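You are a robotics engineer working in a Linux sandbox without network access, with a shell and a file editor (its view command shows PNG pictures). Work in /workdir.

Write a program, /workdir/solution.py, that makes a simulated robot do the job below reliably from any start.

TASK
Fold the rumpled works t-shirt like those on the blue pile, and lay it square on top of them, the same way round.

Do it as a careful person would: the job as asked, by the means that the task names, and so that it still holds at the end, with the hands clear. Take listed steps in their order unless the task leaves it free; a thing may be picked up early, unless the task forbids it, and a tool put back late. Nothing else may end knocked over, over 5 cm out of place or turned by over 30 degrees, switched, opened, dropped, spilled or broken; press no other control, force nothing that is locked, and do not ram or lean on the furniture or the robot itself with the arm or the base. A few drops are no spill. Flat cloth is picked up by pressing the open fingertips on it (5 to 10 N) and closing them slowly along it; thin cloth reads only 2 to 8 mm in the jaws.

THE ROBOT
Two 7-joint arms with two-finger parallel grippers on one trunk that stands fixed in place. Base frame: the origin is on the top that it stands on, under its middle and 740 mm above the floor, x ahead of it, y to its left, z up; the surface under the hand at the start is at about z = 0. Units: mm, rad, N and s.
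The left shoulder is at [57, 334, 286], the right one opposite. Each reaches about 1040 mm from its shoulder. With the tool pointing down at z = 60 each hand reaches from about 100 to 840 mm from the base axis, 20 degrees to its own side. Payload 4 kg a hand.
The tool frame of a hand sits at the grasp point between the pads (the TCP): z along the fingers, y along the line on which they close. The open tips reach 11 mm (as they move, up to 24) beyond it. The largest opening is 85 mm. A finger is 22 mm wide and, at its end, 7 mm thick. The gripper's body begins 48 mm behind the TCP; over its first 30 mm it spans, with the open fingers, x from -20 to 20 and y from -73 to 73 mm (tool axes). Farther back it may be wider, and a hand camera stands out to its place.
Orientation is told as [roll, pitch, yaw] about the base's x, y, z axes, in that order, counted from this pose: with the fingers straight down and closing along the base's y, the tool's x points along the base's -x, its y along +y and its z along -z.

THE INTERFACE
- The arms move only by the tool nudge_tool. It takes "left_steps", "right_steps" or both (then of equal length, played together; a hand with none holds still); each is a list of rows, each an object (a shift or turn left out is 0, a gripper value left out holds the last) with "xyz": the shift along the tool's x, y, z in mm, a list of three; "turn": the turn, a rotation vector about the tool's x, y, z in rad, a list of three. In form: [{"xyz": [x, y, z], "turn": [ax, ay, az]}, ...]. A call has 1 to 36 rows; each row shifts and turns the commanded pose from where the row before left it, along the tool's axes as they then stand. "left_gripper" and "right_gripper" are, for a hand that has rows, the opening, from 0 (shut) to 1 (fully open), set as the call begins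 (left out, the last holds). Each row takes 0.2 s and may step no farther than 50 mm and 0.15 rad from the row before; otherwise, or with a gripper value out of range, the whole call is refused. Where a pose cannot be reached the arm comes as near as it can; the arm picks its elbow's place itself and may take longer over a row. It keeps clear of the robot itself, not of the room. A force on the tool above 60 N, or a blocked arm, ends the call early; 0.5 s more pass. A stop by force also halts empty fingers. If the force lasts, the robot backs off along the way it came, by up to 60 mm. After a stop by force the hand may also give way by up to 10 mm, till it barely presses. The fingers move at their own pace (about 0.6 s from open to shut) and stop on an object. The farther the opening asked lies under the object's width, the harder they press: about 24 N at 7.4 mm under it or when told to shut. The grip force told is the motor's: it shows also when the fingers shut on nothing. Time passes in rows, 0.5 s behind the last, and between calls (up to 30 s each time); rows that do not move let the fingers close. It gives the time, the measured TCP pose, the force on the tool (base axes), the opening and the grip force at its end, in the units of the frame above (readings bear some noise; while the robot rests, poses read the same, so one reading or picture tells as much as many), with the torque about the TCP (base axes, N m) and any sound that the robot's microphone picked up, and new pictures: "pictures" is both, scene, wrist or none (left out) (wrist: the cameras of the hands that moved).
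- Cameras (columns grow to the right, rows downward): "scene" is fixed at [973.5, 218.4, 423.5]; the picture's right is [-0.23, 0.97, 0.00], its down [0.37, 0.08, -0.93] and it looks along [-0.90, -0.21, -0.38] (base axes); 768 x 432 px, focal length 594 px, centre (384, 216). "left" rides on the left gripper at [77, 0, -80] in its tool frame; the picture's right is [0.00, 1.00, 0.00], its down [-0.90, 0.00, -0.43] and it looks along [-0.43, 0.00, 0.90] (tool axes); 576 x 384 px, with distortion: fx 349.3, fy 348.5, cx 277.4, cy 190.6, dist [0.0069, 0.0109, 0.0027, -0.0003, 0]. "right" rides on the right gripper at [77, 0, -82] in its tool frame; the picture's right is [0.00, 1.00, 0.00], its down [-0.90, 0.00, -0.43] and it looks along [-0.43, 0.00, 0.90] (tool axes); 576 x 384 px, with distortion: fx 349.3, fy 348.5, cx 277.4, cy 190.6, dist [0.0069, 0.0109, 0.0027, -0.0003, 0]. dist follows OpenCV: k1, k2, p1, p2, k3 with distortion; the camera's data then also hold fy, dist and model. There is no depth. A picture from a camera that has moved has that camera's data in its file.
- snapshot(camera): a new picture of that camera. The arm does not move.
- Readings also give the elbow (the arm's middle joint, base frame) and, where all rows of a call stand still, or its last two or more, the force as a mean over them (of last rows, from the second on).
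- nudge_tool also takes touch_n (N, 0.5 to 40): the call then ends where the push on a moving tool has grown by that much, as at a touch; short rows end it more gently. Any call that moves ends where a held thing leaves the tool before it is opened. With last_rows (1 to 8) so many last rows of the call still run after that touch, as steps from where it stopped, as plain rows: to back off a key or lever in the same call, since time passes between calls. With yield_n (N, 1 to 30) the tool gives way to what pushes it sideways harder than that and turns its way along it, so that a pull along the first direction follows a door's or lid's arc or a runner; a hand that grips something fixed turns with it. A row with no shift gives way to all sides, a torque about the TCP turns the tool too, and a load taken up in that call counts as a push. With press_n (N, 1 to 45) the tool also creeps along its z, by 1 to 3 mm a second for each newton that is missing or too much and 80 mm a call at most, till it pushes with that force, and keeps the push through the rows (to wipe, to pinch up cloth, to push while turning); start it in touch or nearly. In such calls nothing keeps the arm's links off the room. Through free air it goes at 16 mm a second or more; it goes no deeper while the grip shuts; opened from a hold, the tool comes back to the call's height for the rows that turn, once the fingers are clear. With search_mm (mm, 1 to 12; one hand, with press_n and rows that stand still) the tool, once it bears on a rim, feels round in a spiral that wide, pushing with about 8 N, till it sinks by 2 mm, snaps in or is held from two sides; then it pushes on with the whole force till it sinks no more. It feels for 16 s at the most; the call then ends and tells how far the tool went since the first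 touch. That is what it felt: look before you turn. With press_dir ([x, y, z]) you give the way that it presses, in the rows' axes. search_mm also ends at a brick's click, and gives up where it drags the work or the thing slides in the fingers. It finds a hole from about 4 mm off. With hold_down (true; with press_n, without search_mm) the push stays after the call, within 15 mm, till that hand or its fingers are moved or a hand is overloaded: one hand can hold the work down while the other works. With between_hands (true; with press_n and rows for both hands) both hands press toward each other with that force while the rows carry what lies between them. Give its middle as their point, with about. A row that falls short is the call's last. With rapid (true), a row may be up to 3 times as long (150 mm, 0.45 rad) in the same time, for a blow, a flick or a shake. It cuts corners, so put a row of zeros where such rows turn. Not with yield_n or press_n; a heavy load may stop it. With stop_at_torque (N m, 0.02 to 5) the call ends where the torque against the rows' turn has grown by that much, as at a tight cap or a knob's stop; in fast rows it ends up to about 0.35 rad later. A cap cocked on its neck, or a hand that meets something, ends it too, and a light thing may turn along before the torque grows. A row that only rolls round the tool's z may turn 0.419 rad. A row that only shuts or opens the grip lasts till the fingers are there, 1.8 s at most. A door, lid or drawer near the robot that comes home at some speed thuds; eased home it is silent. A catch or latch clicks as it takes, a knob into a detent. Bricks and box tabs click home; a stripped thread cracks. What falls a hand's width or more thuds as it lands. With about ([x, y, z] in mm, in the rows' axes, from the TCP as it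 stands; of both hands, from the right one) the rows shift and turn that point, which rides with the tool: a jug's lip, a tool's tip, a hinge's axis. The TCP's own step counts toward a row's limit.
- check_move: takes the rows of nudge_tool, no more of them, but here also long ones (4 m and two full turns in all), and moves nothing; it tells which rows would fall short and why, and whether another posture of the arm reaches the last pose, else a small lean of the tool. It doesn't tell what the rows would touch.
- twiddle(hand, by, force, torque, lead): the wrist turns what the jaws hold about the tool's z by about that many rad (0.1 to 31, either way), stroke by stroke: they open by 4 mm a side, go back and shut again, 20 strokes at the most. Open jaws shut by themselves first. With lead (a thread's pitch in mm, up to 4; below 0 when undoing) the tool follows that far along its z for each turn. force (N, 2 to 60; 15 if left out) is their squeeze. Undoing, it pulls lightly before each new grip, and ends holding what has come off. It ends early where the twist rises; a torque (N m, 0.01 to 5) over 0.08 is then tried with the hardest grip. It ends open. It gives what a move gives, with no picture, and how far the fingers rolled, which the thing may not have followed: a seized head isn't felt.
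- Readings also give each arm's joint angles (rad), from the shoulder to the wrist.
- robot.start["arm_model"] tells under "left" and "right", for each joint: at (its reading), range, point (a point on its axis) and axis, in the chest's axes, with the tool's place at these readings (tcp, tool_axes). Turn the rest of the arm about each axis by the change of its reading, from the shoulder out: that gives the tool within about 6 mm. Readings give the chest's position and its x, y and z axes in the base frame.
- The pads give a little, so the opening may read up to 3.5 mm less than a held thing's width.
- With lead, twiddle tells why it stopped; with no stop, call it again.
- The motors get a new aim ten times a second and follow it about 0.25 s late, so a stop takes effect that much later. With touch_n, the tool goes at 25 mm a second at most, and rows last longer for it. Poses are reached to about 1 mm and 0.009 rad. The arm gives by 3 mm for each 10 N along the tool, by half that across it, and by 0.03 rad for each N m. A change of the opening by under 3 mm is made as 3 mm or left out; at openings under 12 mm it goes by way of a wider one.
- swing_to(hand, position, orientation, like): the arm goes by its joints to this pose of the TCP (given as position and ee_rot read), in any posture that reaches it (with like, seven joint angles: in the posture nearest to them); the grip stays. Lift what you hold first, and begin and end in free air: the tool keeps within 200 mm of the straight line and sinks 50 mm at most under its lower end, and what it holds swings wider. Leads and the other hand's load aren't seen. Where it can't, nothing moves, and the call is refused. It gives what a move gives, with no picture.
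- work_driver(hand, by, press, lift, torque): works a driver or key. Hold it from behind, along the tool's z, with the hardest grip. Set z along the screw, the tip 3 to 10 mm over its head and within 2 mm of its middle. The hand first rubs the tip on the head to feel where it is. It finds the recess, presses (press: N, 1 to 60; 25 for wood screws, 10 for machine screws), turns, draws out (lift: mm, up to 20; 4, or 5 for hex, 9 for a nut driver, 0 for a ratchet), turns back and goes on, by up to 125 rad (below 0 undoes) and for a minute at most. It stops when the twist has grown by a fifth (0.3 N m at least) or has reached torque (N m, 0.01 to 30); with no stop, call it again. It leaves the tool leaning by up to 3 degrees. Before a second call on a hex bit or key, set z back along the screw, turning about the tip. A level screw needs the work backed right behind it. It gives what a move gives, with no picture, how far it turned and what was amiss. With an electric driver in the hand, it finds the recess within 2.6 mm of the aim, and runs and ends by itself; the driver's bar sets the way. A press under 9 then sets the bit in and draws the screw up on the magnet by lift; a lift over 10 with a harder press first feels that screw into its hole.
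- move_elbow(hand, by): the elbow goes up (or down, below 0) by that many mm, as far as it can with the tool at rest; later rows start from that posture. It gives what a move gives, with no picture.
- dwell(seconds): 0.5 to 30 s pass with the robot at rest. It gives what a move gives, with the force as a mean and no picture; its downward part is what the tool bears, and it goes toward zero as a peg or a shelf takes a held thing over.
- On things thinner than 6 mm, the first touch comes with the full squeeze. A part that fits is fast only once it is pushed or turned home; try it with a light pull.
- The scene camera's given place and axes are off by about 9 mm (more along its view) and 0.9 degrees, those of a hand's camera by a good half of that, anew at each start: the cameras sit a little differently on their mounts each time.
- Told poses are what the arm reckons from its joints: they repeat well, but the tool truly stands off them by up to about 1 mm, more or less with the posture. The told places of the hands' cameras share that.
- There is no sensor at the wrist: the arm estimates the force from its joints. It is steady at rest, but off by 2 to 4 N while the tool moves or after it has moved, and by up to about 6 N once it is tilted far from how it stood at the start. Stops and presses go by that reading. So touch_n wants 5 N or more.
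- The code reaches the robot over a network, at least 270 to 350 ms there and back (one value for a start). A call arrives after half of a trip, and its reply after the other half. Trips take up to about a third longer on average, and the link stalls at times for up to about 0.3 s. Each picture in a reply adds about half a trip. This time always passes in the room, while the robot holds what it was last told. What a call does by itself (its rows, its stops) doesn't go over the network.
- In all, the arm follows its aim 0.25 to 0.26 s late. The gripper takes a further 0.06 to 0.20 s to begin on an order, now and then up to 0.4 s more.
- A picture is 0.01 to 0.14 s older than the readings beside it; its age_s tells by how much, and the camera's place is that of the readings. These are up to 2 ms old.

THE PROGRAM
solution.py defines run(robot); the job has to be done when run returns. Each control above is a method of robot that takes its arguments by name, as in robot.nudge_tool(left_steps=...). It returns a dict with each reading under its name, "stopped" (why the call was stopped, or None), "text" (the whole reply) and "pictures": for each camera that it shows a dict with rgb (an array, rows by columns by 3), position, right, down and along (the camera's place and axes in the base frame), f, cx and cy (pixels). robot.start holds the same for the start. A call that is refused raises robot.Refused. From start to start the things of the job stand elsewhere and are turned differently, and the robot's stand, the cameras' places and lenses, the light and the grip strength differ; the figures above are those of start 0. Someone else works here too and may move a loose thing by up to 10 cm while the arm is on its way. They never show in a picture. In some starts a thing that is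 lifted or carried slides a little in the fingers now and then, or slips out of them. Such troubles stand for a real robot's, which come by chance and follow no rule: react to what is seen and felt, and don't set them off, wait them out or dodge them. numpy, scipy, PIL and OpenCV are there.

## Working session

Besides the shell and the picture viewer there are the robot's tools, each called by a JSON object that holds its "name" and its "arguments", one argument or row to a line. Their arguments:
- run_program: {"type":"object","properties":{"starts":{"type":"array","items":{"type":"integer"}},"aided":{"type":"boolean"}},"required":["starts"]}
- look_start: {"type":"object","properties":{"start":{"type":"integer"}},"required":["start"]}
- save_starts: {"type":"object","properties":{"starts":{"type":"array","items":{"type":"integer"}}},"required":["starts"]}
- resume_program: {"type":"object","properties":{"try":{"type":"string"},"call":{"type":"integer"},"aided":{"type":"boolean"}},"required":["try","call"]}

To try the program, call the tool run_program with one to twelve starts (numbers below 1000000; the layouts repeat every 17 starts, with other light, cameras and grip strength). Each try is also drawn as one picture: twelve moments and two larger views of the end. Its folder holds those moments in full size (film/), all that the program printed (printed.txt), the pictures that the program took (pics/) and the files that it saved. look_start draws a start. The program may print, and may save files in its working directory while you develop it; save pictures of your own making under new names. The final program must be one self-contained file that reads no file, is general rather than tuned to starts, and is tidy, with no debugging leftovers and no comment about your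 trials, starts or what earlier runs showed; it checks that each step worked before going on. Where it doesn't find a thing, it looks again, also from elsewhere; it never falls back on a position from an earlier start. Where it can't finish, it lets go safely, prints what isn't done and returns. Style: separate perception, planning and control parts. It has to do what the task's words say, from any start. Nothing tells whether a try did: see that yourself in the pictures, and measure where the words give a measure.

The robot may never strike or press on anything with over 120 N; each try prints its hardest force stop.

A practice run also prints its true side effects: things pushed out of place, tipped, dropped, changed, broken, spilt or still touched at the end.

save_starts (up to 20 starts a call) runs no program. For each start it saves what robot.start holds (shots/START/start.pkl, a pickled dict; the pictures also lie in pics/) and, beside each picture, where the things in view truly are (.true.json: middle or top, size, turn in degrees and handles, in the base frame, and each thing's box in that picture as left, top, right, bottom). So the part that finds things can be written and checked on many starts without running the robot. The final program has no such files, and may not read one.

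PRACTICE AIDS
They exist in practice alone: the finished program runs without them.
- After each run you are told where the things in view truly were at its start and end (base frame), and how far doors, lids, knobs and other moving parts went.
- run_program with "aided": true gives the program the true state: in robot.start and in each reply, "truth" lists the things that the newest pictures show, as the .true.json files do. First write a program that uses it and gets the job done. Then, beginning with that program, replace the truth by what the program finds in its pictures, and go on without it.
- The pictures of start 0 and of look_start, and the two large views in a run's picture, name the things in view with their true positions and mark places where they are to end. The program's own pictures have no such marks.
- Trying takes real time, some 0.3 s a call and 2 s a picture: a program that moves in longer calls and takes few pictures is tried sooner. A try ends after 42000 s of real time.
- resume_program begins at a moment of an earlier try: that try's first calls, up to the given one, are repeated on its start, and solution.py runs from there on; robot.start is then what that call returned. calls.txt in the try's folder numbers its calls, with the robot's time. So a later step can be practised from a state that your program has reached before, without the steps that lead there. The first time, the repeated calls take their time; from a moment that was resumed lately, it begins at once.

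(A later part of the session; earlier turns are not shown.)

```bash
cd /workdir && cat src/d_plan.py src/e_control.py
```

```text
# ======================================================================================
# Planning
#
# A pose is (x, y, z, yaw, pitch, twist). Its place is that of the tip: the point beyond the
# fingers at which held cloth has bent away from them. Pitch leans the fingers along their
# closing line, toward yaw + 90; twist leans them about that line, toward yaw.
# ======================================================================================

TIP = 38.0
FINGERS_DOWN = Rotation.from_matrix(np.diag([-1.0, 1.0, -1.0]))
SHOULDER = {hand: np.array([57.0, 334.0 * SIDE[hand], 286.0]) for hand in HANDS}
UPPER_ARM, FOREARM, WRIST_TO_TIP = 421.0, 314.0, 309.0 + TIP
CAMERA_PLACE, CAMERA_TILT = np.array([77.0, 0.0, -81.0 - TIP]), 25.5

HANDS_APART = 168.0     # room for a camera between two hands
ARMS_APART = 175.0      # room between the middles of their links
BEND = 15.0             # a fold takes up this much cloth
SLEEVE = 125.0          # a sleeve hangs less than this far under the shirt's side
UNROLLS = {"left": 11.0, "right": 33.0}     # a crease that has been hung up comes to lie this much farther out
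EMPTY = 0.8             # jaws that read less than this have shut on nothing
ALL_LAYERS = 5.4        # jaws that read more than this have the inner layers of a crease too


def rotation(poses):
    return Rotation.from_euler("ZXY", np.asarray(poses)[..., 3:] * [1, 1, -1], degrees=True) * FINGERS_DOWN


def tool_centre(poses):
    return np.asarray(poses)[..., :3] - TIP * pointing(poses)


def pose_at(point, z, yaw=180.0):
    return np.array([point[0], point[1], z, yaw, 0.0, 0.0])


def raised(pose, by):
    return pose + np.r_[UP * by, 0, 0, 0]


def camera_pose(place, yaw=180.0, tilt=0.0):
    """The pose that puts the hand's camera at a place, looking down; tilt turns its view toward the fingers."""
    angles = [yaw, 0.0, tilt - CAMERA_TILT]
    return np.r_[place - rotation(np.r_[0, 0, 0, angles]).apply(CAMERA_PLACE), angles]


def viewpoint(middle, height=670.0):
    """A pose from which a shirt shows whole, clear of the fingers, with the wrist clear of the trunk."""
    aim = middle[0] - 105
    x = max(aim, 320.0)
    return camera_pose(np.array([x, middle[1], height]), tilt=np.degrees(np.arctan2(x - aim, height)))


def pointing(poses):
    yaw, pitch, twist = np.radians(np.asarray(poses)[..., 3:]).T
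    ahead, aside = np.sin(twist), np.cos(twist) * np.sin(pitch)
    return np.stack([ahead * np.cos(yaw) - aside * np.sin(yaw), ahead * np.sin(yaw) + aside * np.cos(yaw),
                     -np.cos(twist) * np.cos(pitch)], -1)


def strain(hand, poses, leeway=0.0):
    """By how much poses overstretch the arm, fold it too tightly or overbend its wrist."""
    fingers = pointing(poses)
    wrist = np.asarray(poses)[..., :3] - WRIST_TO_TIP * fingers - SHOULDER[hand]
    span = np.linalg.norm(wrist, axis=-1)
    relief = np.arccos(np.clip((span ** 2 + FOREARM ** 2 - UPPER_ARM ** 2) / (2 * span * FOREARM), -1, 1))
    bend = np.arccos(np.clip((wrist * fingers).sum(-1) / span, -1, 1)) - relief
    return np.maximum(np.abs(span - 498) - 214 - leeway, 0) + 200 * np.maximum(bend - 1.75, 0)


def posture(hand, pose):
    """Joint angles, roughly, that reach a pose with the elbow up and no joint near its end."""
    wrist = pose[:3] - WRIST_TO_TIP * pointing(pose) - SHOULDER[hand]
    span = min(np.linalg.norm(wrist), UPPER_ARM + FOREARM - 1)
    turn = -SIDE[hand] * np.radians(bearing(wrist))
    lift = np.arccos((span ** 2 + UPPER_ARM ** 2 - FOREARM ** 2) / (2 * span * UPPER_ARM))
    lean = np.arctan2(np.hypot(*wrist[:2]), wrist[2]) - lift
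    elbow = np.arccos((span ** 2 - UPPER_ARM ** 2 - FOREARM ** 2) / (2 * UPPER_ARM * FOREARM))
    roll = -SIDE[hand] * np.radians(pose[3] - 180) - turn
    return np.clip([turn, lean, 0, elbow, 0, min(np.pi - lean - elbow, 1.9), roll], -3, 3).tolist()


def arm_points(hand, poses):
    """Points along the arm and the hand for each pose, with the elbow up."""
    wrist = poses[:, :3] - WRIST_TO_TIP * pointing(poses)
    span = np.linalg.norm(wrist - SHOULDER[hand], axis=1)[:, None]
    out = (wrist - SHOULDER[hand]) / span
    up = (UP - out * out[:, 2:]) / np.sqrt(1 - out[:, 2:] ** 2)
    along = np.minimum((span ** 2 + UPPER_ARM ** 2 - FOREARM ** 2) / (2 * span), UPPER_ARM)
    elbow = SHOULDER[hand] + out * along + up * np.sqrt(UPPER_ARM ** 2 - along ** 2)
    joints = [SHOULDER[hand] + 0 * wrist, elbow, wrist, tool_centre(poses)]
    return np.concatenate([np.linspace(a, b, 6, endpoint=False) for a, b in zip(joints, joints[1:])])


def crowding(paths):
    """By how much the arms come too near each other, pose by pose."""
    left, right = (arm_points(hand, paths[hand]) for hand in HANDS)
    return np.maximum(ARMS_APART - np.sqrt(((left[:, None] - right) ** 2).sum(-1).min((0, 1))), 0)


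def routes(starts, tips, yaw, pitch):
    """Poses through each hand's tips, in step with the other's, that end at a given yaw and pitch.

    The hands lean smoothly, and no more than the reach of their arms and the room between them need.
    """
    corners = np.array([np.vstack([starts[hand][:3], tips[hand]]) for hand in tips]).swapaxes(0, 1)
    places = np.concatenate([np.linspace(a, b, 2 + int(np.linalg.norm(b - a, axis=1).max() / 50))[1:]
                             for a, b in zip(corners, corners[1:])])
    legs = np.linalg.norm(np.diff(np.concatenate([corners[:1], places]), axis=0), axis=2).max(1) + 5
    turned = np.minimum(np.cumsum(legs) / min(legs.sum(), 500), 1)
    upright = {hand: np.c_[places[:, i], starts[hand][3] + (yaw[hand] - starts[hand][3]) * turned]
               for i, hand in enumerate(tips)}

    def paths(leans):
        return {hand: np.c_[upright[hand], lean] for hand, lean in zip(tips, leans.reshape(len(tips), -1, 2))}

    def misfit(leans, together):
        tried = paths(leans)
        errors = [crowding(tried) / 5] if together else []
        for hand, poses in tried.items():
            change = np.diff(np.vstack([starts[hand][4:], poses[:, 4:]]), axis=0) * np.sqrt(50 / legs)[:, None]
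            errors += [poses[:, 4] / 45, poses[:, 5] / 12, change.ravel() / 5, strain(hand, poses) / 2,
                       (poses[-1:, 4] - pitch[hand]) / 4]
        return np.concatenate(errors)

    guess = []
    for hand, poses in upright.items():
        sideways = ((poses[:, :2] - SHOULDER[hand][:2]) * direction(poses[:, 3] + 90).T).sum(1)
        guess.append(np.c_[np.degrees(np.arctan2(sideways, 400)), np.zeros(len(poses))])
    leans = np.ravel(guess)
    for together in (False, True)[:len(tips)]:
        leans = least_squares(misfit, leans + 1, args=(together,), ftol=1e-3, max_nfev=60).x
    return paths(leans)


def timed(paths, step, ramp):
    """Paths of equal length, cut into rows of 0.2 s that ease in and out and keep within a row's limits."""
    needs = []
    for path in paths.values():
        turns = rotation(path)
        needs += [np.linalg.norm(np.diff(path[:, :3], axis=0), axis=1) / step,
                  np.linalg.norm(np.diff(tool_centre(path), axis=0), axis=1) / 48.5,
                  (turns[:-1].inv() * turns[1:]).magnitude() / 0.143]
    clock = np.r_[0, np.cumsum(np.max(needs, axis=0) + 1e-6)]
    speeds = np.zeros(0)
    while speeds.sum() < clock[-1]:
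        row = np.arange(1, len(speeds) + 2)
        speeds = np.minimum(1, np.minimum(row, row[::-1]) / ramp)
    times = np.cumsum(speeds) / speeds.sum() * clock[-1]
    return {hand: np.array([np.interp(times, clock, column) for column in path.T]).T for hand, path in paths.items()}


def finger_reach(opening):
    """How far the ends of the fingers lie beyond the tool's centre."""
    return float(np.interp(opening, [0, 16, 30, 43, 50, 60, 70, 85], [24, 23.8, 23, 21.5, 20.3, 18.3, 15.8, 11]))


@dataclass
class Grip:
    """A pinch: the open fingers press on the cloth and rise as they shut, so that they stay at its level."""
    point: np.ndarray
    yaw: float
    opening: float
    level: float
    rises: bool = True
    pitch: float = 0.0
    least: float = EMPTY    # the jaws read more than this when they hold all that they should

    def pose(self, hand):
        for twist in sorted(range(-36, 37, 2), key=abs):
            pose = np.r_[self.point + direction(self.yaw) * np.clip(twist / 2, -6, 6),
                         self.level + 11 * abs(np.sin(np.radians(twist))), self.yaw, self.pitch, twist]
            pose[:3] += (TIP - finger_reach(self.opening)) * pointing(pose)
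            if not strain(hand, pose, leeway=10):
                return pose
        raise Unfinished(f"the {hand} hand cannot reach its place on the shirt")

    def above(self, hand, height):
        pose = raised(self.pose(hand), height)
        return routes({hand: pose}, {hand: pose[:3]}, {hand: pose[3]}, {hand: self.pitch})[hand][-1]

    def shut(self, hand):
        pose = self.pose(hand)
        return pose - np.r_[pointing(pose) * (22.3 - finger_reach(self.opening) if self.rises else 1), 0, 0, 0]


def level_for(plies):
    """The height to send the fingertips to, so that they press on so many plies with 5 to 10 N."""
    return 0.9 * plies - 1.1


def neck_grip(rim, hem):
    return {"right": Grip(rim - 35 * hem.across, 90 + bearing(hem.across), 85, 19, rises=False)}


def hem_grips(hem):
    away = -leftward(hem.across)
    return {hand: Grip(hem.corners[hand] - SIDE[hand] * 17 * hem.across + 14 * away,
                       180 - SIDE[hand] * 90 + bearing(away), 50, level_for(2)) for hand in HANDS}


def hem_along(sheet, pile):
    """Where the hem lies on the half fold: as far from the fold as the hands laid it."""
    return sheet.fold - (SHIRT_LENGTH - folded_size(pile)[0])


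def side_grips(sheet, pile):
    """At the left side of the half fold, by the fold and by the sleeve; the outer fingers scoop along the table."""
    near = np.clip(hem_along(sheet, pile) + 97, sheet.collar + 140, sheet.collar + 163)
    along = {"right": min(near, sheet.fold - 26 - HANDS_APART), "left": sheet.fold - 26}
    inner = min(sheet.neck + SHIRT_WIDTH / 2, sheet.left + 5, sheet.edge(1, along["right"]) + 5) - 42
    grips = {}
    for hand, pitch in (("left", 4), ("right", 8)):
        opening = float(np.clip(sheet.edge(1, along[hand]) + 12 - inner, 56, 85))
        point = sheet.place(along[hand], inner + opening / 2)
        grips[hand] = Grip(point, 180 + sheet.heading, opening, level_for(4), pitch=pitch)
    return grips


def crease_grips(sheet, pile, deeper, least):
    """At the crease of the first side: by the fold, and just far enough from the collar to take the hem too.

    Held any farther from it, the collar would droop and land turned under.
    """
    near = np.clip(hem_along(sheet, pile) + 20 + deeper / 2, sheet.collar + 76, sheet.collar + 104)
    opening = 56 + deeper
    return {hand: Grip(sheet.place(along, sheet.edge(1, along) + 12 - opening / 2), 180 + sheet.heading, opening,
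                       level_for(8), least=least)
            for hand, along in (("left", sheet.fold - 32), ("right", near))}


def drape(hang, top, lead, lag, over, back):
    """The way of the tips, as (distance, height), that lays a hanging sheet down and doubles it back.

    The fold comes to lie at distance 0 and the tips end at -top. The free end, `hang` under them,
    comes in from `lead` before its place, trails them by `lag` as it lands, and stays there. The rest
    is laid down at 45 degrees, out to `over` at least, and `back` through (share of the top, height).
    """
    touch = lag - (hang - top - BEND)
    turn = max(over, touch)
    return np.array([(touch - lead, hang + lead), (turn, hang - turn + touch), (turn - 15, top + 10)]
                    + [(-share * top, height) for share, height in back])


def spread_out(way, onward, anchors, floor=0.0):
    """The tips of each hand along a way of (distance, height), given where each one's line has distance 0."""
    return {hand: np.c_[anchor + np.outer(way[:, 0], onward), floor + way[:, 1]] for hand, anchor in anchors.items()}


def folded_size(pile):
    """Length and width to fold to; the thickness of the cloth at the folds is allowed for."""
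    return pile.length + 11, pile.width - 4


@dataclass
class Lay:
    """A sheet's way from the pinch, in stages: up till it hangs free, then down; and how the hands draw out of it."""
    lift: list
    down: list
    away: np.ndarray        # along the table
    rise: float = 0.0       # while they open, so that a lower finger stays off what lies under it


def plan_lay(grips, hoist, tips, yaw, pitch, sweep, rise=0.0):
    """Hoist holds two points for each hand, half way up and right up; tips holds the drape."""
    starts = {hand: grip.shut(hand) for hand, grip in grips.items()}
    ways = {hand: np.vstack([starts[hand][:3] + 60 * UP, hoist[hand], tips[hand]]) for hand in grips}
    paths = routes(starts, ways, yaw, dict.fromkeys(HANDS, pitch))
    stops = (hoist["left"][0], tips["left"][0], tips["left"][2])
    cuts = [1 + int(np.argmin(np.linalg.norm(paths["left"][:, :3] - stop, axis=1))) for stop in stops]
    stages = [dict(zip(paths, parts)) for parts in zip(*(np.split(path, cuts) for path in paths.values()))]
    return Lay(stages[:2], stages[2:], sweep * unit((tips["left"][-1] - tips["left"][-2])[:2]), rise)


def plan_neck(grip, hem):
    """Carry the bunched neck away from the hem, over the rest of the shirt."""
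    away = -leftward(hem.across)
    tips = [at_height(grip.point + away * by, z) for by, z in ((60, 92), (180, 127), (290, 85))]
    path = routes({"right": grip.shut("right")}, {"right": tips}, {"right": grip.yaw}, {"right": 0})
    return Lay([], [path], np.zeros(2))


def plan_half_fold(grips, pile):
    """Hung up by its hem, the shirt is draped beside the pile: face down, and the hem brought back to the shoulders."""
    fold = min(585.0, pile.place(pile.fold, pile.neck)[0] + 14)
    middle = min(-50.0, pile.outline.points[:, 1].min() - 305)
    span = np.linalg.norm(grips["left"].point - grips["right"].point) - 3
    anchors = {hand: np.array([fold, middle + SIDE[hand] * span / 2]) for hand in HANDS}
    hang = SHIRT_LENGTH - 26
    way = drape(hang, hang - folded_size(pile)[0] - BEND, lead=57, lag=99, over=30, back=((0.6, 127), (1, 5)))
    hoist = spread_out(np.array([(390 - fold, 365), (400 - fold, way[0, 1])]), direction(0), anchors)
    tips = spread_out(way, direction(0), anchors)
    return plan_lay(grips, hoist, tips, yaw={"left": 90, "right": 270}, pitch=0, sweep=8)


def plan_first_side(sheet, grips, pile):
    """Turn the left side over onto the back, in a low arc that leaves the rest lying.

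    The near hand turns as it goes, so that the corner of the hem swings over ahead of it.
    """
    dragged = np.mean([grip.opening for grip in grips.values()]) / 2 - 8
    tips = {}
    for hand, grip in grips.items():
        crease = folded_size(pile)[1] / 2 - UNROLLS[hand]
        pinched = sheet.local(grip.point)[1] - sheet.neck
        held = pinched - grip.opening / 2
        travel, flap = pinched - (dragged + 2 * crease - held + 2), held - crease
        way = np.vstack([np.array([(0.06, 0.38), (0.35, 0.85), (0.7, 0.76)]) * (travel, flap), (travel, 18)])
        tips.update(spread_out(way, -sheet.axes[1], {hand: grip.point}))
    yaw = {"left": grips["left"].yaw, "right": grips["right"].yaw + 42}
    paths = routes({hand: grip.shut(hand) for hand, grip in grips.items()}, tips, yaw, dict.fromkeys(HANDS, -30))
    return Lay([], [paths], -32 * sheet.axes[1])


def plan_last_drape(sheet, grips, pile):
    """Hung up by its crease, the shirt is draped on the pile, face up and with its second side turned under.

    The hands end low and nearly level, so that the crease is laid down flat instead of falling in a loop.
    """
    half = folded_size(pile)[1] / 2
    shift = (pile.collar + pile.fold - sheet.collar - sheet.fold) / 2 - 8
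    tips, hoist = {}, {}
    for hand, grip in grips.items():
        along, across = sheet.local(grip.point)
        to_middle = across + 28 - grip.opening / 2 - sheet.neck
        way = drape(to_middle + SHIRT_WIDTH / 2, to_middle + half, lead=SLEEVE, lag=42, over=0,
                    back=((0.5, 85), (0.75, 36), (1, 9)))
        anchor = pile.place(along + shift, (pile.left + pile.right) / 2 + half - 4)
        tips.update(spread_out(way, pile.axes[1], {hand: anchor}, pile.z + 6))
        hoist[hand] = np.array([at_height(grip.point, 0.7 * tips[hand][0, 2]),
                                at_height(grip.point + 0.25 * (tips[hand][0, :2] - grip.point), tips[hand][0, 2])])
    return plan_lay(grips, hoist, tips, yaw=dict.fromkeys(HANDS, 180 + pile.heading), pitch=-62, sweep=25, rise=9)


def plan_withdrawal(starts, away):
    """Out of the cloth along the table at first, then up."""
    way = np.array([np.r_[share * np.asarray(away), z] for share, z in ((0.5, 4), (1, 15), (1.2, 45), (1.2, 90))])
    return routes(starts, {hand: pose[:3] + way for hand, pose in starts.items()},
                  yaw={hand: pose[3] for hand, pose in starts.items()},
                  pitch={hand: 0.7 * pose[4] for hand, pose in starts.items()})

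# ======================================================================================
# Control
# ======================================================================================

ROWS_PER_CALL = 36
FULL_OPENING = 85.0


class Arms:
    """Moves the hands along planned poses, and keeps track of what was commanded."""

    def __init__(self, robot):
        self.robot = robot
        self.reply = robot.start
        self.pose = {}
        self.commanded = {}

    def measured(self, hand):
        return (np.array(self.reply[hand + "_position"], float),
                Rotation.from_euler("xyz", self.reply[hand + "_ee_rot"]) * FINGERS_DOWN)

    def swing(self, hand, pose):
        """Take an empty hand to a pose by the arm's joints, into the posture that leaves it the most freedom."""
        self.reply = self.robot.swing_to(hand=hand, position=tool_centre(pose).tolist(), like=posture(hand, pose),
                                         orientation=(rotation(pose) * FINGERS_DOWN.inv()).as_euler("xyz").tolist())
        self.commanded[hand] = tool_centre(pose), rotation(pose)
        self.follow({hand: pose[None]})

    def steps(self, hand, poses):
        place, turn = self.commanded[hand]
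        rows = []
        for pose in poses:
            shift = turn.inv().apply(tool_centre(pose) - place)
            spin = (turn.inv() * rotation(pose)).as_rotvec()
            shift *= min(1, 49.9 / (np.linalg.norm(shift) + 1e-9))
            spin *= min(1, 0.149 / (np.linalg.norm(spin) + 1e-9))
            rows.append({"xyz": shift.tolist(), "turn": spin.tolist()})
            place, turn = place + turn.apply(shift), turn * Rotation.from_rotvec(spin)
        self.commanded[hand] = place, turn
        return rows

    def send(self, rows, opening=None, pictures=False):
        orders = {hand + "_steps": self.steps(hand, poses) for hand, poses in rows.items()}
        for hand, width in (opening or {}).items():
            orders[hand + "_gripper"] = width / FULL_OPENING
        if pictures:
            orders["pictures"] = "wrist"
        self.reply = self.robot.nudge_tool(**orders)

    def play(self, rows, opening=None, pictures=False, keeping=()):
        """Run rows of poses for one hand or both, going on after a row that fell short; True if they arrived.

        It gives up at a stop by force, and as soon as one of the hands in `keeping` has lost its cloth.
        """
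        count = len(next(iter(rows.values())))
        first = mishaps = 0
        while first < count:
            part = {hand: poses[first:first + ROWS_PER_CALL] for hand, poses in rows.items()}
            self.send(part, opening, pictures and first + ROWS_PER_CALL >= count)
            arrived = self.follow(part)
            if not all(map(self.holding, keeping)):
                return False
            if arrived:
                first += ROWS_PER_CALL
                continue
            mishaps += 1
            if mishaps > 5 or "force" in (self.reply["stopped"] or ""):
                return False
            first = min(first + 1 + self.nearest_row(part), count - 1)
        return True

    def offsets(self, hand, poses):
        place, turn = self.measured(hand)
        return np.linalg.norm(tool_centre(poses) - place, axis=1) + 60 * (rotation(poses).inv() * turn).magnitude()

    def nearest_row(self, rows):
        return int(np.argmin(sum(self.offsets(hand, poses) for hand, poses in rows.items())))

    def follow(self, rows, slack=9.0):
        """Note where the last call left the hands; True if that is at the end of its rows."""
        arrived = all(self.offsets(hand, poses)[-1] < slack for hand, poses in rows.items())
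        for hand, poses in rows.items():
            self.pose[hand] = poses[-1 if arrived else self.nearest_row(rows)]
            if not arrived or self.reply["stopped"] or f"{hand} hand out of reach" in self.reply["text"]:
                self.commanded[hand] = self.measured(hand)
        return arrived

    def rows(self, paths, step, ramp, rest=0, starts=None):
        fine = {}
        for hand, path in paths.items():
            nodes = np.vstack([(starts or self.pose)[hand], path])
            fine[hand] = np.vstack([nodes[:1]] + [np.linspace(a, b, 5)[1:] for a, b in zip(nodes, nodes[1:])])
        return {hand: np.vstack([poses] + [poses[-1:]] * rest) for hand, poses in timed(fine, step, ramp).items()}

    def move(self, paths, step=48.0, ramp=1, rest=0, **how):
        """Go through lists of poses, of equal length for both hands, and rest for some rows."""
        return self.play(self.rows(paths, step, ramp, rest), **how)

    def travel(self, targets, **how):
        """Take empty hands to poses, one after the other; one that cannot swing there goes straight and high."""
        for hand, target in targets.items():
            try:
                self.swing(hand, target)
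            except self.robot.Refused:
                via = np.linspace(self.pose[hand], target, 6)[1:]
                via[:-1, 2] = np.maximum(via[:-1, 2], 160)
                self.move({hand: via})
        if not self.move({hand: [target] for hand, target in targets.items()}, rest=1, **how):
            raise Unfinished("an arm was held up on its way")

    def carry(self, paths, **how):
        """Lead held cloth through poses, easing in and out so that it swings little."""
        return self.move(paths, step=45, ramp=3, **how)

    def holding(self, hand, least=EMPTY):
        return least < self.reply[hand + "_grip_width"] < 25

    def press(self, paths, step=48.0, ramp=3, opening=None):
        """Like a move, but against the cloth: the arms give a little, and that is not made up for."""
        rows = self.rows(paths, step, ramp)
        self.send(rows, opening)
        self.follow(rows, slack=np.inf)
        return not self.reply["stopped"]

    def pinch(self, grips):
        """From above the grips: go down, shut, and tell whether every hand has cloth."""
        down = {hand: [grip.pose(hand)] for hand, grip in grips.items()}
        shut = {hand: [grip.shut(hand)] for hand, grip in grips.items()}
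        return (self.press(down, opening={hand: grip.opening for hand, grip in grips.items()})
                and self.press(down, ramp=1, opening=dict.fromkeys(grips, 18))
                and self.press(shut, ramp=1, opening=dict.fromkeys(grips, 0))
                and all(self.holding(hand, grip.least) for hand, grip in grips.items()))

    def release(self, hands, away=(0.0, 0.0), rise=0.0):
        """Open a little, draw the fingers out of the cloth and go up."""
        opened = {hand: raised(self.pose[hand], rise) for hand in hands}
        rows = self.rows(plan_withdrawal(opened, away), step=40, ramp=3, starts=opened)
        self.play({hand: np.vstack([opened[hand]] * 2 + [rows[hand]]) for hand in hands},
                  opening=dict.fromkeys(hands, 30))

    def let_go(self):
        """Put down what is still held, and leave the hands open and clear of everything."""
        held = [hand for hand in self.pose if self.holding(hand)]
        if held:
            self.carry({hand: [raised(self.pose[hand], min(0, 80 - self.pose[hand][2]))] for hand in held})
            self.release(held)
        if self.pose:
            clear = {hand: [raised(pose, max(0, 200 - pose[2]))] for hand, pose in self.pose.items()}
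            self.move(clear, opening=dict.fromkeys(clear, FULL_OPENING))
```

```bash
cd /workdir && cat runs/039_start115/log.txt | cut -c1-260; cat ev.py; cat dev.py var.py
```

```text
layout 13 None /workdir/runs/039_start115
1 survey[0] t=7.9 20:00:00  | l [400, 330, 400] F0 w85.1 | r [442, -125, 307] F0 w85.1
2 survey[0] t=16.0 20:00:08  | l [400, 330, 400] F0 w85.1 | r [400, -330, 400] F0 w85.1
3 survey.move.play[13] t=19.4 20:00:14  | l [400, 325, 364] F0 w85.1 | r [400, -115, 364] F-1 w85.1
      cloth [[242, 209, 2], [405, -261, 2], [421, 32, 34], [510, 79, 28]] neck [160.0, 49.0, 2.0] top 49.0 c [370.0, 29.0, 12.0] size None
4 survey.move.play[13] t=23.1 20:00:19  | l [463, 359, 389] F1 w85.1 | r [463, -80, 390] F0 w85.1
      cloth [[242, 209, 2], [405, -261, 2], [421, 32, 34], [510, 79, 28]] neck [160.0, 49.0, 2.0] top 49.0 c [370.0, 29.0, 12.0] size None
5 survey.move.play[13] t=27.1 20:00:24  | l [399, 394, 364] F0 w85.1 | r [400, -46, 364] F0 w85.1
      cloth [[242, 209, 2], [405, -261, 2], [421, 32, 34], [510, 79, 28]] neck [160.0, 49.0, 2.0] top 49.0 c [370.0, 29.0, 12.0] size None
6 survey.move.play[12] t=30.6 20:00:29  | l [305, 360, 579] F0 w85.1 | r [305, -80, 579] F0 w85.1
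      cloth [[242, 209, 2], [405, -261, 2], [421, 32, 34], [510, 79, 28]] neck [160.0, 49.0, 2.0] top 49.0 c [370.0, 29.0, 12.0] size None
7 survey.travel[0] t=34.1 20:00:34  | l [294, 473, 563] F0 w85.1 | r [305, -80, 579] F-1 w85.1
8 survey.travel.move.play[2] t=35.4 20:00:36  | l [294, 473, 564] F0 w85.1 | r [305, -80, 579] F-1 w85.1
      cloth [[242, 209, 2], [405, -261, 2], [421, 32, 34], [510, 79, 28]] neck [160.0, 49.0, 2.0] top 49.0 c [370.0, 29.0, 12.0] size None
      panel z30 deg 0.6 collar 252 fold 610 len 358 left 608 right 330 w 278 neck 467 logo [492.3 469.5] full 0.95 True
9 fold_in_half.seek.travel[0] t=38.7 20:00:42  | l [292, 474, 564] F0 w85.1 | r [305, -80, 579] F-1 w85.1
10 fold_in_half.seek.travel[0] t=40.2 20:00:45  | l [292, 474, 564] F0 w85.1 | r [281, 0, 565] F1 w85.1
11 fold_in_half.seek.travel.move.play[2] t=41.5 20:00:47  | l [292, 474, 564] F0 w85.1 | r [282, 0, 565] F0 w85.1
      cloth [[242, 209, 2], [405, -261, 2], [421, 32, 34], [510, 79, 28]] neck [160.0, 49.0, 2.0] top 49.0 c [370.0, 29.0, 12.0] size None
      panel z30 deg 0.8 collar 254 fold 612 len 358 left 606 right 328 w 278 neck 465 logo [493.9 468.1] full 0.95 True
12 fold_in_half.take.travel[0] t=45.6 20:00:51  | l [292, 474, 564] F0 w85.1 | r [174, 37, 190] F0 w85.1
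13 fold_in_half.take.travel.move.play[2] t=46.8 20:00:54  | l [292, 474, 564] F0 w85.1 | r [174, 37, 190] F0 w85.1
      cloth [[242, 209, 2], [405, -261, 2], [421, 32, 34], [510, 79, 28]] neck [160.0, 49.0, 2.0] top 49.0 c [370.0, 29.0, 12.0] size None
14 fold_in_half.take.pinch.press[6] t=49.0 20:01:03  | l [292, 474, 564] F0 w85.1 | r [174, 37, 30] F0 w85.1
15 fold_in_half.take.pinch.press[1] t=51.6 20:01:54  | l [292, 474, 564] F0 w85.1 | r [174, 37, 31] F3 w17.7
16 fold_in_half.take.pinch.press[1] t=53.1 20:02:33  | l [292, 474, 564] F0 w85.1 | r [174, 37, 33] F3 w8.1
17 fold_in_half.lay.carry.move.play[10] t=55.9 20:03:47  | l [292, 474, 564] F0 w85.1 | r [448, 130, 123] F0 w8.1
18 fold_in_half.lay.release.play[7] t=58.5 20:04:46  | l [292, 474, 564] F0 w85.1 | r [447, 130, 214] F-1 w29.9
19 fold_in_half.seek.travel[0] t=59.6 20:04:58  | l [292, 474, 564] F-1 w85.1 | r [448, 130, 213] F0 w29.9
20 fold_in_half.seek.travel[0] t=62.6 20:05:02  | l [292, 474, 564] F-1 w85.1 | r [272, 4, 570] F-1 w29.9
21 fold_in_half.seek.travel.move.play[2] t=64.4 20:05:05  | l [292, 474, 564] F-1 w85.1 | r [272, 4, 570] F-1 w85.1
      cloth [[246, 220, 2], [370, -258, 2], [435, 60, 32], [509, 76, 28]] neck [474.0, 188.0, 19.0] top 72.0 c [430.0, 61.0, 20.0] size None
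      panel z30 deg 0.8 collar 254 fold 612 len 358 left 606 right 328 w 278 neck 465 logo [494.3 467.9] full 0.95 True
22 fold_in_half.take.travel[0] t=74.0 20:05:17  | l [292, 474, 564] F-1 w85.1 | r [376, -235, 121] F-1 w85.1
23 fold_in_half.take.travel[0] t=78.4 20:05:23  | l [265, 207, 122] F1 w85.1 | r [376, -235, 121] F-2 w85.1
24 fold_in_half.take.travel.move.play[2] t=79.7 20:05:25  | l [265, 207, 122] F1 w85.1 | r [376, -235, 121] F-2 w85.1
      cloth [[246, 220, 2], [370, -258, 2], [435, 60, 32], [509, 76, 28]] neck [474.0, 188.0, 19.0] top 72.0 c [430.0, 61.0, 20.0] size None
25 fold_in_half.take.pinch.press[5] t=81.8 20:05:37  | l [265, 206, 23] F6 w50.4 | r [376, -235, 22] F5 w50.4
26 fold_in_half.take.pinch.press[1] t=83.4 20:06:57  | l [267, 206, 26] F13 w16.3 | r [379, -234, 26] F12 w16.3
27 fold_in_half.take.pinch.press[1] t=85.2 20:07:47  | l [266, 205, 27] F6 w6.0 | r [377, -234, 26] F8 w3.2
28 fold_in_half.lay.carry.move.play[11] t=88.2 20:09:20  | l [380, 174, 402] F0 w5.5 | r [378, -275, 401] F0 w3.2
29 fold_in_half.lay.carry.move.play[16] t=92.4 20:11:07  | l [229, 177, 722] F-2 w3.7 | r [228, -276, 722] F-1 w3.2
30 fold_in_half.lay.carry.move.play[15] t=96.2 20:12:17  | l [594, 175, 303] F0 w3.7 | r [592, -275, 304] F1 w2.8
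31 fold_in_half.lay.carry.move.play[11] t=99.2 20:13:26  | l [328, 175, 43] F1 w3.7 | r [327, -274, 43] F0 w2.8
32 fold_in_half.lay.release.play[7] t=101.7 20:14:10  | l [318, 175, 133] F-1 w29.7 | r [318, -275, 134] F-2 w29.9
33 fold_in_half.seek_sheet.seek.travel[0] t=106.2 20:14:17  | l [292, 475, 564] F0 w29.7 | r [318, -275, 133] F-1 w29.9
34 fold_in_half.seek_sheet.seek.travel[0] t=114.2 20:14:28  | l [292, 474, 564] F-1 w29.7 | r [288, -50, 564] F0 w29.9
35 fold_in_half.seek_sheet.seek.travel.move.play[2] t=116.3 20:14:33  | l [292, 474, 564] F0 w85.1 | r [288, -50, 564] F0 w85.1
      cloth [[308, 184, 3], [310, -288, 20], [400, -279, 1], [446, 142, 1]] neck [236.0, -43.0, 2.0] top 35.0 c [439.0, -54.0, 8.0] size None
      panel z30 deg 0.7 collar 253 fold 611 len 358 left 608 right 330 w 278 neck 468 logo [492.9 469.4] full 0.94 True
      panel z10 deg -0.4 collar 225 fold 598 len 373 left 186 right -286 w 472 neck -57 logo None full 0.84 True
36 fold_first_side.take.travel[0] t=120.0 20:14:39  | l [292, 474, 564] F0 w85.1 | r [389, 175, 121] F0 w85.1
37 fold_first_side.take.travel[0] t=123.9 20:14:45  | l [572, 172, 121] F1 w85.1 | r [389, 174, 121] F0 w85.1
38 fold_first_side.take.travel.move.play[2] t=125.1 20:14:49  | l [573, 172, 122] F1 w85.1 | r [389, 174, 121] F0 w85.1
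      cloth [[308, 184, 3], [310, -288, 20], [400, -279, 1], [446, 142, 1]] neck [236.0, -43.0, 2.0] top 35.0 c [439.0, -54.0, 8.0] size None
39 fold_first_side.take.pinch.press[5] t=127.3 20:15:05  | l [573, 172, 23] F3 w56.4 | r [389, 176, 24] F3 w56.4
40 fold_first_side.take.pinch.press[1] t=128.9 20:15:56  | l [575, 170, 28] F9 w16.8 | r [390, 176, 26] F8 w17.9
41 fold_first_side.take.pinch.press[1] t=130.4 20:17:12  | l [574, 171, 29] F5 w4.4 | r [390, 175, 27] F5 w4.4
42 fold_first_side.lay.carry.move.play[10] t=133.4 20:18:53  | l [574, -6, 52] F1 w4.4 | r [392, -53, 51] F-1 w4.4
43 fold_first_side.lay.release.play[7] t=136.0 20:19:54  | l [573, -39, 145] F0 w30.4 | r [391, -87, 143] F-2 w30.4
44 fold_first_side.seek_sheet.seek.travel[0] t=141.3 20:20:03  | l [293, 474, 564] F0 w30.4 | r [391, -87, 143] F-1 w30.4
45 fold_first_side.seek_sheet.seek.travel[0] t=146.1 20:20:09  | l [293, 474, 564] F0 w30.4 | r [283, -73, 564] F-1 w30.4
46 fold_first_side.seek_sheet.seek.travel.move.play[2] t=147.7 20:20:13  | l [293, 474, 564] F0 w85.1 | r [283, -73, 564] F0 w85.1
      cloth [[317, -81, 17], [322, -274, 19], [409, -264, 1], [375, 20, 29]] neck [238.0, -33.0, 2.0] top 52.0 c [443.0, -78.0, 11.0] size None
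      panel z30 deg 0.7 collar 253 fold 611 len 358 left 607 right 329 w 278 neck 468 logo [492.9 469.1] full 0.95 True
      panel z10 deg 1.0 collar 226 fold 604 len 378 left 64 right -276 w 340 neck -56 logo None full 0.84 True
47 lay_on_pile.take.travel[0] t=152.6 20:20:19  | l [293, 474, 564] F0 w85.1 | r [325, 54, 125] F0 w85.1
48 lay_on_pile.take.travel[0] t=157.2 20:20:25  | l [571, 56, 125] F1 w85.1 | r [325, 54, 125] F0 w85.1
49 lay_on_pile.take.travel.move.play[2] t=158.4 20:20:29  | l [571, 56, 125] F1 w85.1 | r [325, 54, 125] F0 w85.1
      cloth [[317, -81, 17], [322, -274, 19], [409, -264, 1], [375, 20, 29]] neck [238.0, -33.0, 2.0] top 52.0 c [443.0, -78.0, 11.0] size None
50 lay_on_pile.take.pinch.press[5] t=160.5 20:20:57  | l [572, 55, 28] F6 w56.8 | r [326, 54, 28] F5 w56.8
51 lay_on_pile.take.pinch.press[1] t=162.0 20:22:01  | l [573, 53, 32] F10 w18.9 | r [327, 55, 31] F11 w18.9
52 lay_on_pile.take.pinch.press[1] t=163.6 20:23:10  | l [572, 56, 33] F8 w8.1 | r [327, 55, 32] F5 w6.9
53 lay_on_pile.lay.carry.move.play[11] t=166.6 20:24:35  | l [568, 63, 394] F-2 w7.1 | r [325, 44, 396] F-1 w6.4
54 lay_on_pile.lay.carry.move.play[16] t=170.6 20:26:11  | l [562, 433, 544] F-1 w7.1 | r [332, 397, 534] F-2 w6.4
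55 lay_on_pile.lay.carry.move.play[9] t=173.2 20:27:17  | l [570, 581, 320] F1 w6.9 | r [328, 557, 305] F-1 w6.4
56 lay_on_pile.lay.carry.move.play[10] t=176.0 20:28:34  | l [577, 337, 66] F4 w6.9 | r [330, 330, 66] F0 w6.4
57 lay_on_pile.lay.release.play[7] t=178.2 20:29:31  | l [577, 313, 172] F0 w29.9 | r [330, 306, 171] F-1 w30.4
58 inspect.travel[0] t=184.0 20:29:39  | l [577, 313, 172] F0 w29.9 | r [284, -120, 564] F0 w30.4
59 inspect.travel[0] t=188.8 20:29:46  | l [293, 474, 564] F0 w29.9 | r [284, -120, 564] F0 w30.4
60 inspect.travel.move.play[2] t=190.7 20:29:51  | l [293, 474, 564] F-1 w85.1 | r [284, -120, 564] F0 w85.1
      cloth [[314, 468, 41], [310, 533, 41], [386, 444, 40], [389, 500, 44]] neck [246.0, 447.0, 41.0] top 76.0 c [442.0, 471.0, 51.0] size None
61 travel[0] t=195.6 20:29:58  | l [293, 474, 564] F-1 w85.1 | r [433, 103, 206] F0 w85.1
62 travel.move.play[2] t=196.8 20:30:02  | l [293, 474, 564] F-1 w85.1 | r [433, 103, 207] F0 w85.1
      cloth [[314, 468, 41], [310, 533, 41], [386, 444, 40], [389, 500, 44]] neck [246.0, 447.0, 41.0] top 76.0 c [442.0, 471.0, 51.0] size None
Done: the shirt lies folded on the pile.
# ev.py RUNPREFIX... : measure finished tries from their own pictures; draws tmp/m.png
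import sys,glob,os,pickle,cv2,numpy as np,view,lib
from scipy.spatial.transform import Rotation
from concurrent.futures import ProcessPoolExecutor
src=open('/workdir/solution.py').read().split('# ---------------- development only')[0]
import types; S=types.ModuleType('S'); sys.modules['S']=S; exec(src,S.__dict__)
def fix(p,m):
    told=np.array([p['right'],p['down'],p['along']]).T; A=told@Rotation.from_rotvec(m[:3]).as_matrix()
    return dict(p,right=A[:,0],down=A[:,1],along=A[:,2],position=p['position']+told@m[3:])
def one(d):
    k=int(d.split('start')[1]); lay=k%17
    P={h:[view.load(f) for f in sorted(glob.glob(d+'/pics/*_%s.png'%h))] for h in S.HANDS}
    f='tmp/cal_%s.pkl'%d[5:]
    if not os.path.exists(f): pickle.dump({h:S.calibrate(P[h][:5]) for h in S.HANDS},open(f,'wb'))
    M=pickle.load(open(f,'rb')); L=[p for p in P['left'] if p['position'][2]>600]; R=[p for p in P['right'] if p['position'][2]>600]
    V=S.View(L[1],M['left']); z=S.surface_height(V,[S.View(p,M['left']) for p in P['left'][1:5]],S.find_pile(V,30.))
    pile=S.Panel(S.find_pile(S.View(L[2],M['left']),z),z); out='%s z%d'%(d[5:],z); sheets=[]
    for p in R[1:]:
        o=S.find_outlines(S.View(p,M['right']),10.,without=pile.footprint(12))
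        try: sh=S.find_sheet(o[0],pile)
        except (S.Unfinished,IndexError): continue
        r=sh.reach(1); sheets.append(p); out+=' | %s L%d %d..%d'%('open' if S.side_is_open(sh) else 'turned' if S.side_is_turned(sh,pile) else '???',sh.length,r.min(),r.max())
    V=S.View(L[-1],M['left']); o=S.find_outlines(V,z+18)[0]; o.whole=True; a,c=pile.local(o.points).T; b=a>pile.collar+50
    def mm(v): return '%+d(%+d)'%(np.median(v[v>-20]),v.max())
    out+=' || L%s R%s far%s collar%+d logo%s %s'%(mm((c-pile.left)[b]),mm((pile.right-c)[b]),mm(a-pile.fold),pile.collar-a.min(),None if o.logo is None else np.round(pile.local(o.logo)-pile.local(pile.outline.logo)).astype(int),S.find_flaws(V,pile))
    E,PY=lib.EDGE[lay],lib.PILEY[lay]; box=(E-430,E+10,PY-180,PY+180); res=1.2
    im=view.ortho(fix(L[-1],M['left']),box,res,52); g=min(1.5,190/np.median(im[100:250,80:220,2])); im=np.clip(im*g,0,255).astype(np.uint8)
    c=np.array([pile.place(x,y) for x,y in ((pile.collar,pile.left),(pile.fold,pile.left),(pile.fold,pile.right),(pile.collar,pile.right))])
    cv2.polylines(im,[np.c_[(box[3]-c[:,1])/res,(box[1]-c[:,0])/res].round().astype(np.int32)],True,(255,0,0),1); cv2.putText(im,d[5:],(3,im.shape[0]-4),0,0.45,(255,0,0),1)
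    fl=view.ortho(fix((sheets or R)[-1],M['right']),(200,630,-370,230),2.,12)
    return out,np.vstack([np.clip(fl*g,0,255).astype(np.uint8),im])
if __name__=='__main__':
    ds=sum([sorted(glob.glob('runs/%s*'%a)) for a in sys.argv[1:]],[])
    with ProcessPoolExecutor(6) as ex: res=list(ex.map(one,ds))
    for o,_ in res: print(o)
    ims=[i for _,i in res]
    while len(ims)>6 and len(ims)%6: ims.append(ims[0]*0)
    cv2.imwrite('tmp/m.png',np.vstack([np.hstack(ims[i:i+6]) for i in range(0,len(ims),6)])[:,:,::-1])

# ---------------- development only ----------------
import sys, time, contextlib, traceback, pickle
sys.path.insert(0,'/workdir')
import lib
np.set_printoptions(suppress=True, precision=1, linewidth=200)
TUNE=dict(lag_h=99,slack_h=3,near_1=163,deep_1=42,unrolls_right=33,unrolls_left=11,yaw_1=42,pitch_1=30,sweep_1=32,near_2=30,far_2=32,open_2=56,lag_2=42,way_2=((0.5,85),(0.75,36),(1,6)),pitch_2=62,back_2=8,right_2=4,clear=175)
import os,re
try: START=int(re.search(r'start(\d+)',os.getcwd()).group(1))
except Exception: START=-1
try: RUN=int(re.search(r'runs/(\d+)',os.getcwd()).group(1))
except Exception: RUN=-1

def _truth(reply):
    t=reply.get('truth'); t=t.get('things',t) if isinstance(t,dict) else t
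    for u in t or []:
        if u['name']=='works t-shirt': return u
class Spy:
    def __init__(s,robot): s.r=robot; s.start=robot.start; s.Refused=robot.Refused; s.n=0
    def log(s,name,l,kw):
        s.n+=1; rows=len(kw.get('left_steps') or kw.get('right_steps') or [])
        who=[f.name for f in traceback.extract_stack()[:-2] if f.name in vars(Job) or f.name in vars(Arms)]
        print('%d %s[%d] t=%.1f %s'%(s.n,'.'.join(who[1:-1]),rows,l['t'],time.strftime('%H:%M:%S')),l['stopped'] or '',*['| %s %s F%d w%.1f'%(h[0],np.round(l[h+'_position']).astype(int).tolist(),l[h+'_wrist_force'][2],l[h+'_grip_width']) for h in HANDS])
        for k in l:
            if not (k.startswith('left_') or k.startswith('right_') or 'joints allow' in k or k in ('t','text','stopped','truth','pictures','chest position','chest axes','arm_model','stops so far')): print('    !!',k,l[k])
        u=_truth(l)
        if u and kw.get('pictures'): print('      cloth',np.array(u['own_corners']).astype(int).tolist(),'neck',u['neck'],'top',u['top_z'],'c',u['centre'],'size',u.get('size'))
        return l
    def nudge_tool(s,**kw): return s.log('nudge',s.r.nudge_tool(**kw),kw)
    def swing_to(s,**kw):
        try: return s.log('swing',s.r.swing_to(**kw),kw)
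        except s.Refused as e: print('    !! swing refused',kw['hand'],np.round(kw['position']),e); raise
    def __getattr__(s,k): return getattr(s.r,k)
_Panel=Panel.__init__
def _panel(s,o,z):
    _Panel(s,o,z); lg=None if o.logo is None else s.local(o.logo)
    print('      panel z%.0f deg %.1f collar %.0f fold %.0f len %.0f left %.0f right %.0f w %.0f neck %.0f logo'%(z,s.heading,s.collar,s.fold,s.length,s.left,s.right,s.width,s.neck),lg,'full %.2f'%o.fullness,o.whole)
Panel.__init__=_panel
_still=still_there
def still_there(*a):
    r=_still(*a)
    if not r: print('      NOT STILL THERE',a[2])
    return r or TRUST
TRUST=False
_fol=Arms.follow
def _follow(s,rows,**k):
    for h,poses in rows.items():
        p,R=s.measured(h); e=p-tool_centre(poses[-1]); a=np.degrees((rotation(poses[-1]).inv()*R).magnitude())
        if (np.linalg.norm(e)>4 or a>1.2) and not k: print('      OFF',h,e,'%.1f deg'%a,poses[-1])
    return _fol(s,rows,**k)
Arms.follow=_follow
_run=run
def run(robot):
    with open('log.txt','w',buffering=1) as f, contextlib.redirect_stdout(f):
        try:
            u=_truth(robot.start)
            if u:
                k=START%17; TUNE.update(VARIANTS.get(k,{})); print('layout',k,VARIANTS.get(k),os.getcwd())
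            _run(Spy(robot))
        except Exception: traceback.print_exc(file=f)
    L=open('log.txt').read().splitlines(); print(*[l[:160] for l in L if 'OFF' in l or '!!' in l or 'Not done' in l or 'Error' in l][:2],L[-1][:150],sep='\n')

VARIANTS={}
_insp0=Job.inspect
def _insp(s):
    try: _insp0(s)
    finally:
        m=s.pile.outline.middle
        s.arms.travel({'right':camera_pose(np.array([m[0],m[1]-480,230.]),90,60)},opening={'right':85},pictures=True)
Job.inspect=_insp
```

```bash
cd /workdir && python3 fin.py 039; cat fin.py; ls runs/039_start115 runs/039_start115/pics runs/039_start115/film
```

```text
# fin.py DIR...  : final overhead + side views
import sys,glob,cv2,numpy as np,view,lib,pickle,os
from scipy.spatial.transform import Rotation
def fix(p,m):
    told=np.array([p['right'],p['down'],p['along']]).T; A=told@Rotation.from_rotvec(m[:3]).as_matrix()
    return dict(p,right=A[:,0],down=A[:,1],along=A[:,2],position=p['position']+told@m[3:])
cols=[]
ds=sum([sorted(glob.glob('runs/%s*'%a)) for a in sys.argv[1:]],[])
for d in ds:
    k=int(d.split('start')[1]); lay=k%17
    M=pickle.load(open(d+'/state.pkl','rb'))[0] if os.path.exists(d+'/state.pkl') else dict(left=np.zeros(6),right=np.zeros(6))
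    Ra=sorted(glob.glob(d+'/pics/*_right.png'))
    Lf=[f for f in sorted(glob.glob(d+'/pics/*_left.png')) if view.load(f)['position'][2]>600]
    E,PY=lib.EDGE[lay],lib.PILEY[lay]; box=(E-430,E+20,PY-185,PY+185); res=1.0
    im=view.ortho(fix(view.load(Lf[-1]),M['left']),box,res,52)
    im=np.clip(im.astype(float)*1.25,0,255).astype(np.uint8)
    c=np.array([[E-208.5+a*179,PY+b*138] for a,b in ((1,1),(1,-1),(-1,-1),(-1,1))]); cv2.polylines(im,[np.c_[(box[3]-c[:,1])/res,(box[1]-c[:,0])/res].round().astype(np.int32)],True,(255,0,0),1)
    cv2.putText(im,d[5:],(3,im.shape[0]-6),0,0.5,(255,0,0),1)
    p=view.load(Ra[-1]); s=cv2.resize(p['rgb'][::-1,::-1][90:270,110:470],(370,185),interpolation=cv2.INTER_AREA)
    cols.append(cv2.resize(np.vstack([im,np.clip(s*1.25,0,255).astype(np.uint8)]),None,fx=.85,fy=.85,interpolation=cv2.INTER_AREA))
cv2.imwrite('tmp/m.png',np.hstack(cols)[:,:,::-1])
runs/039_start115:
calls.txt
film
film.png
log.txt
pics
printed.txt
solution.py

runs/039_start115/film:
00_0s.png
01_16s.png
02_39s.png
03_52s.png
04_64s.png
05_80s.png
06_99s.png
07_114s.png
08_130s.png
09_153s.png
10_184s.png
11_197s.png

runs/039_start115/pics:
000_left.json
000_left.png
000_right.json
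000_right.png
000_scene.json
000_scene.png
005_left.json
005_left.png
005_right.json
005_right.png
006_left.json
006_left.png
006_right.json
006_right.png
008_left.json
008_left.png
008_right.json
008_right.png
009_left.json
009_left.png
009_right.json
009_right.png
012_left.json
012_left.png
016_left.json
016_left.png
016_right.json
016_right.png
019_right.json
019_right.png
029_left.json
029_left.png
029_right.json
029_right.png
034_left.json
034_left.png
034_right.json
034_right.png
051_left.json
051_left.png
051_right.json
051_right.png
055_left.json
055_left.png
055_right.json
055_right.png
065_left.json
065_left.png
065_right.json
065_right.png
069_left.json
069_left.png
069_right.json
069_right.png
083_left.json
083_left.png
083_right.json
083_right.png
086_right.json
086_right.png
```

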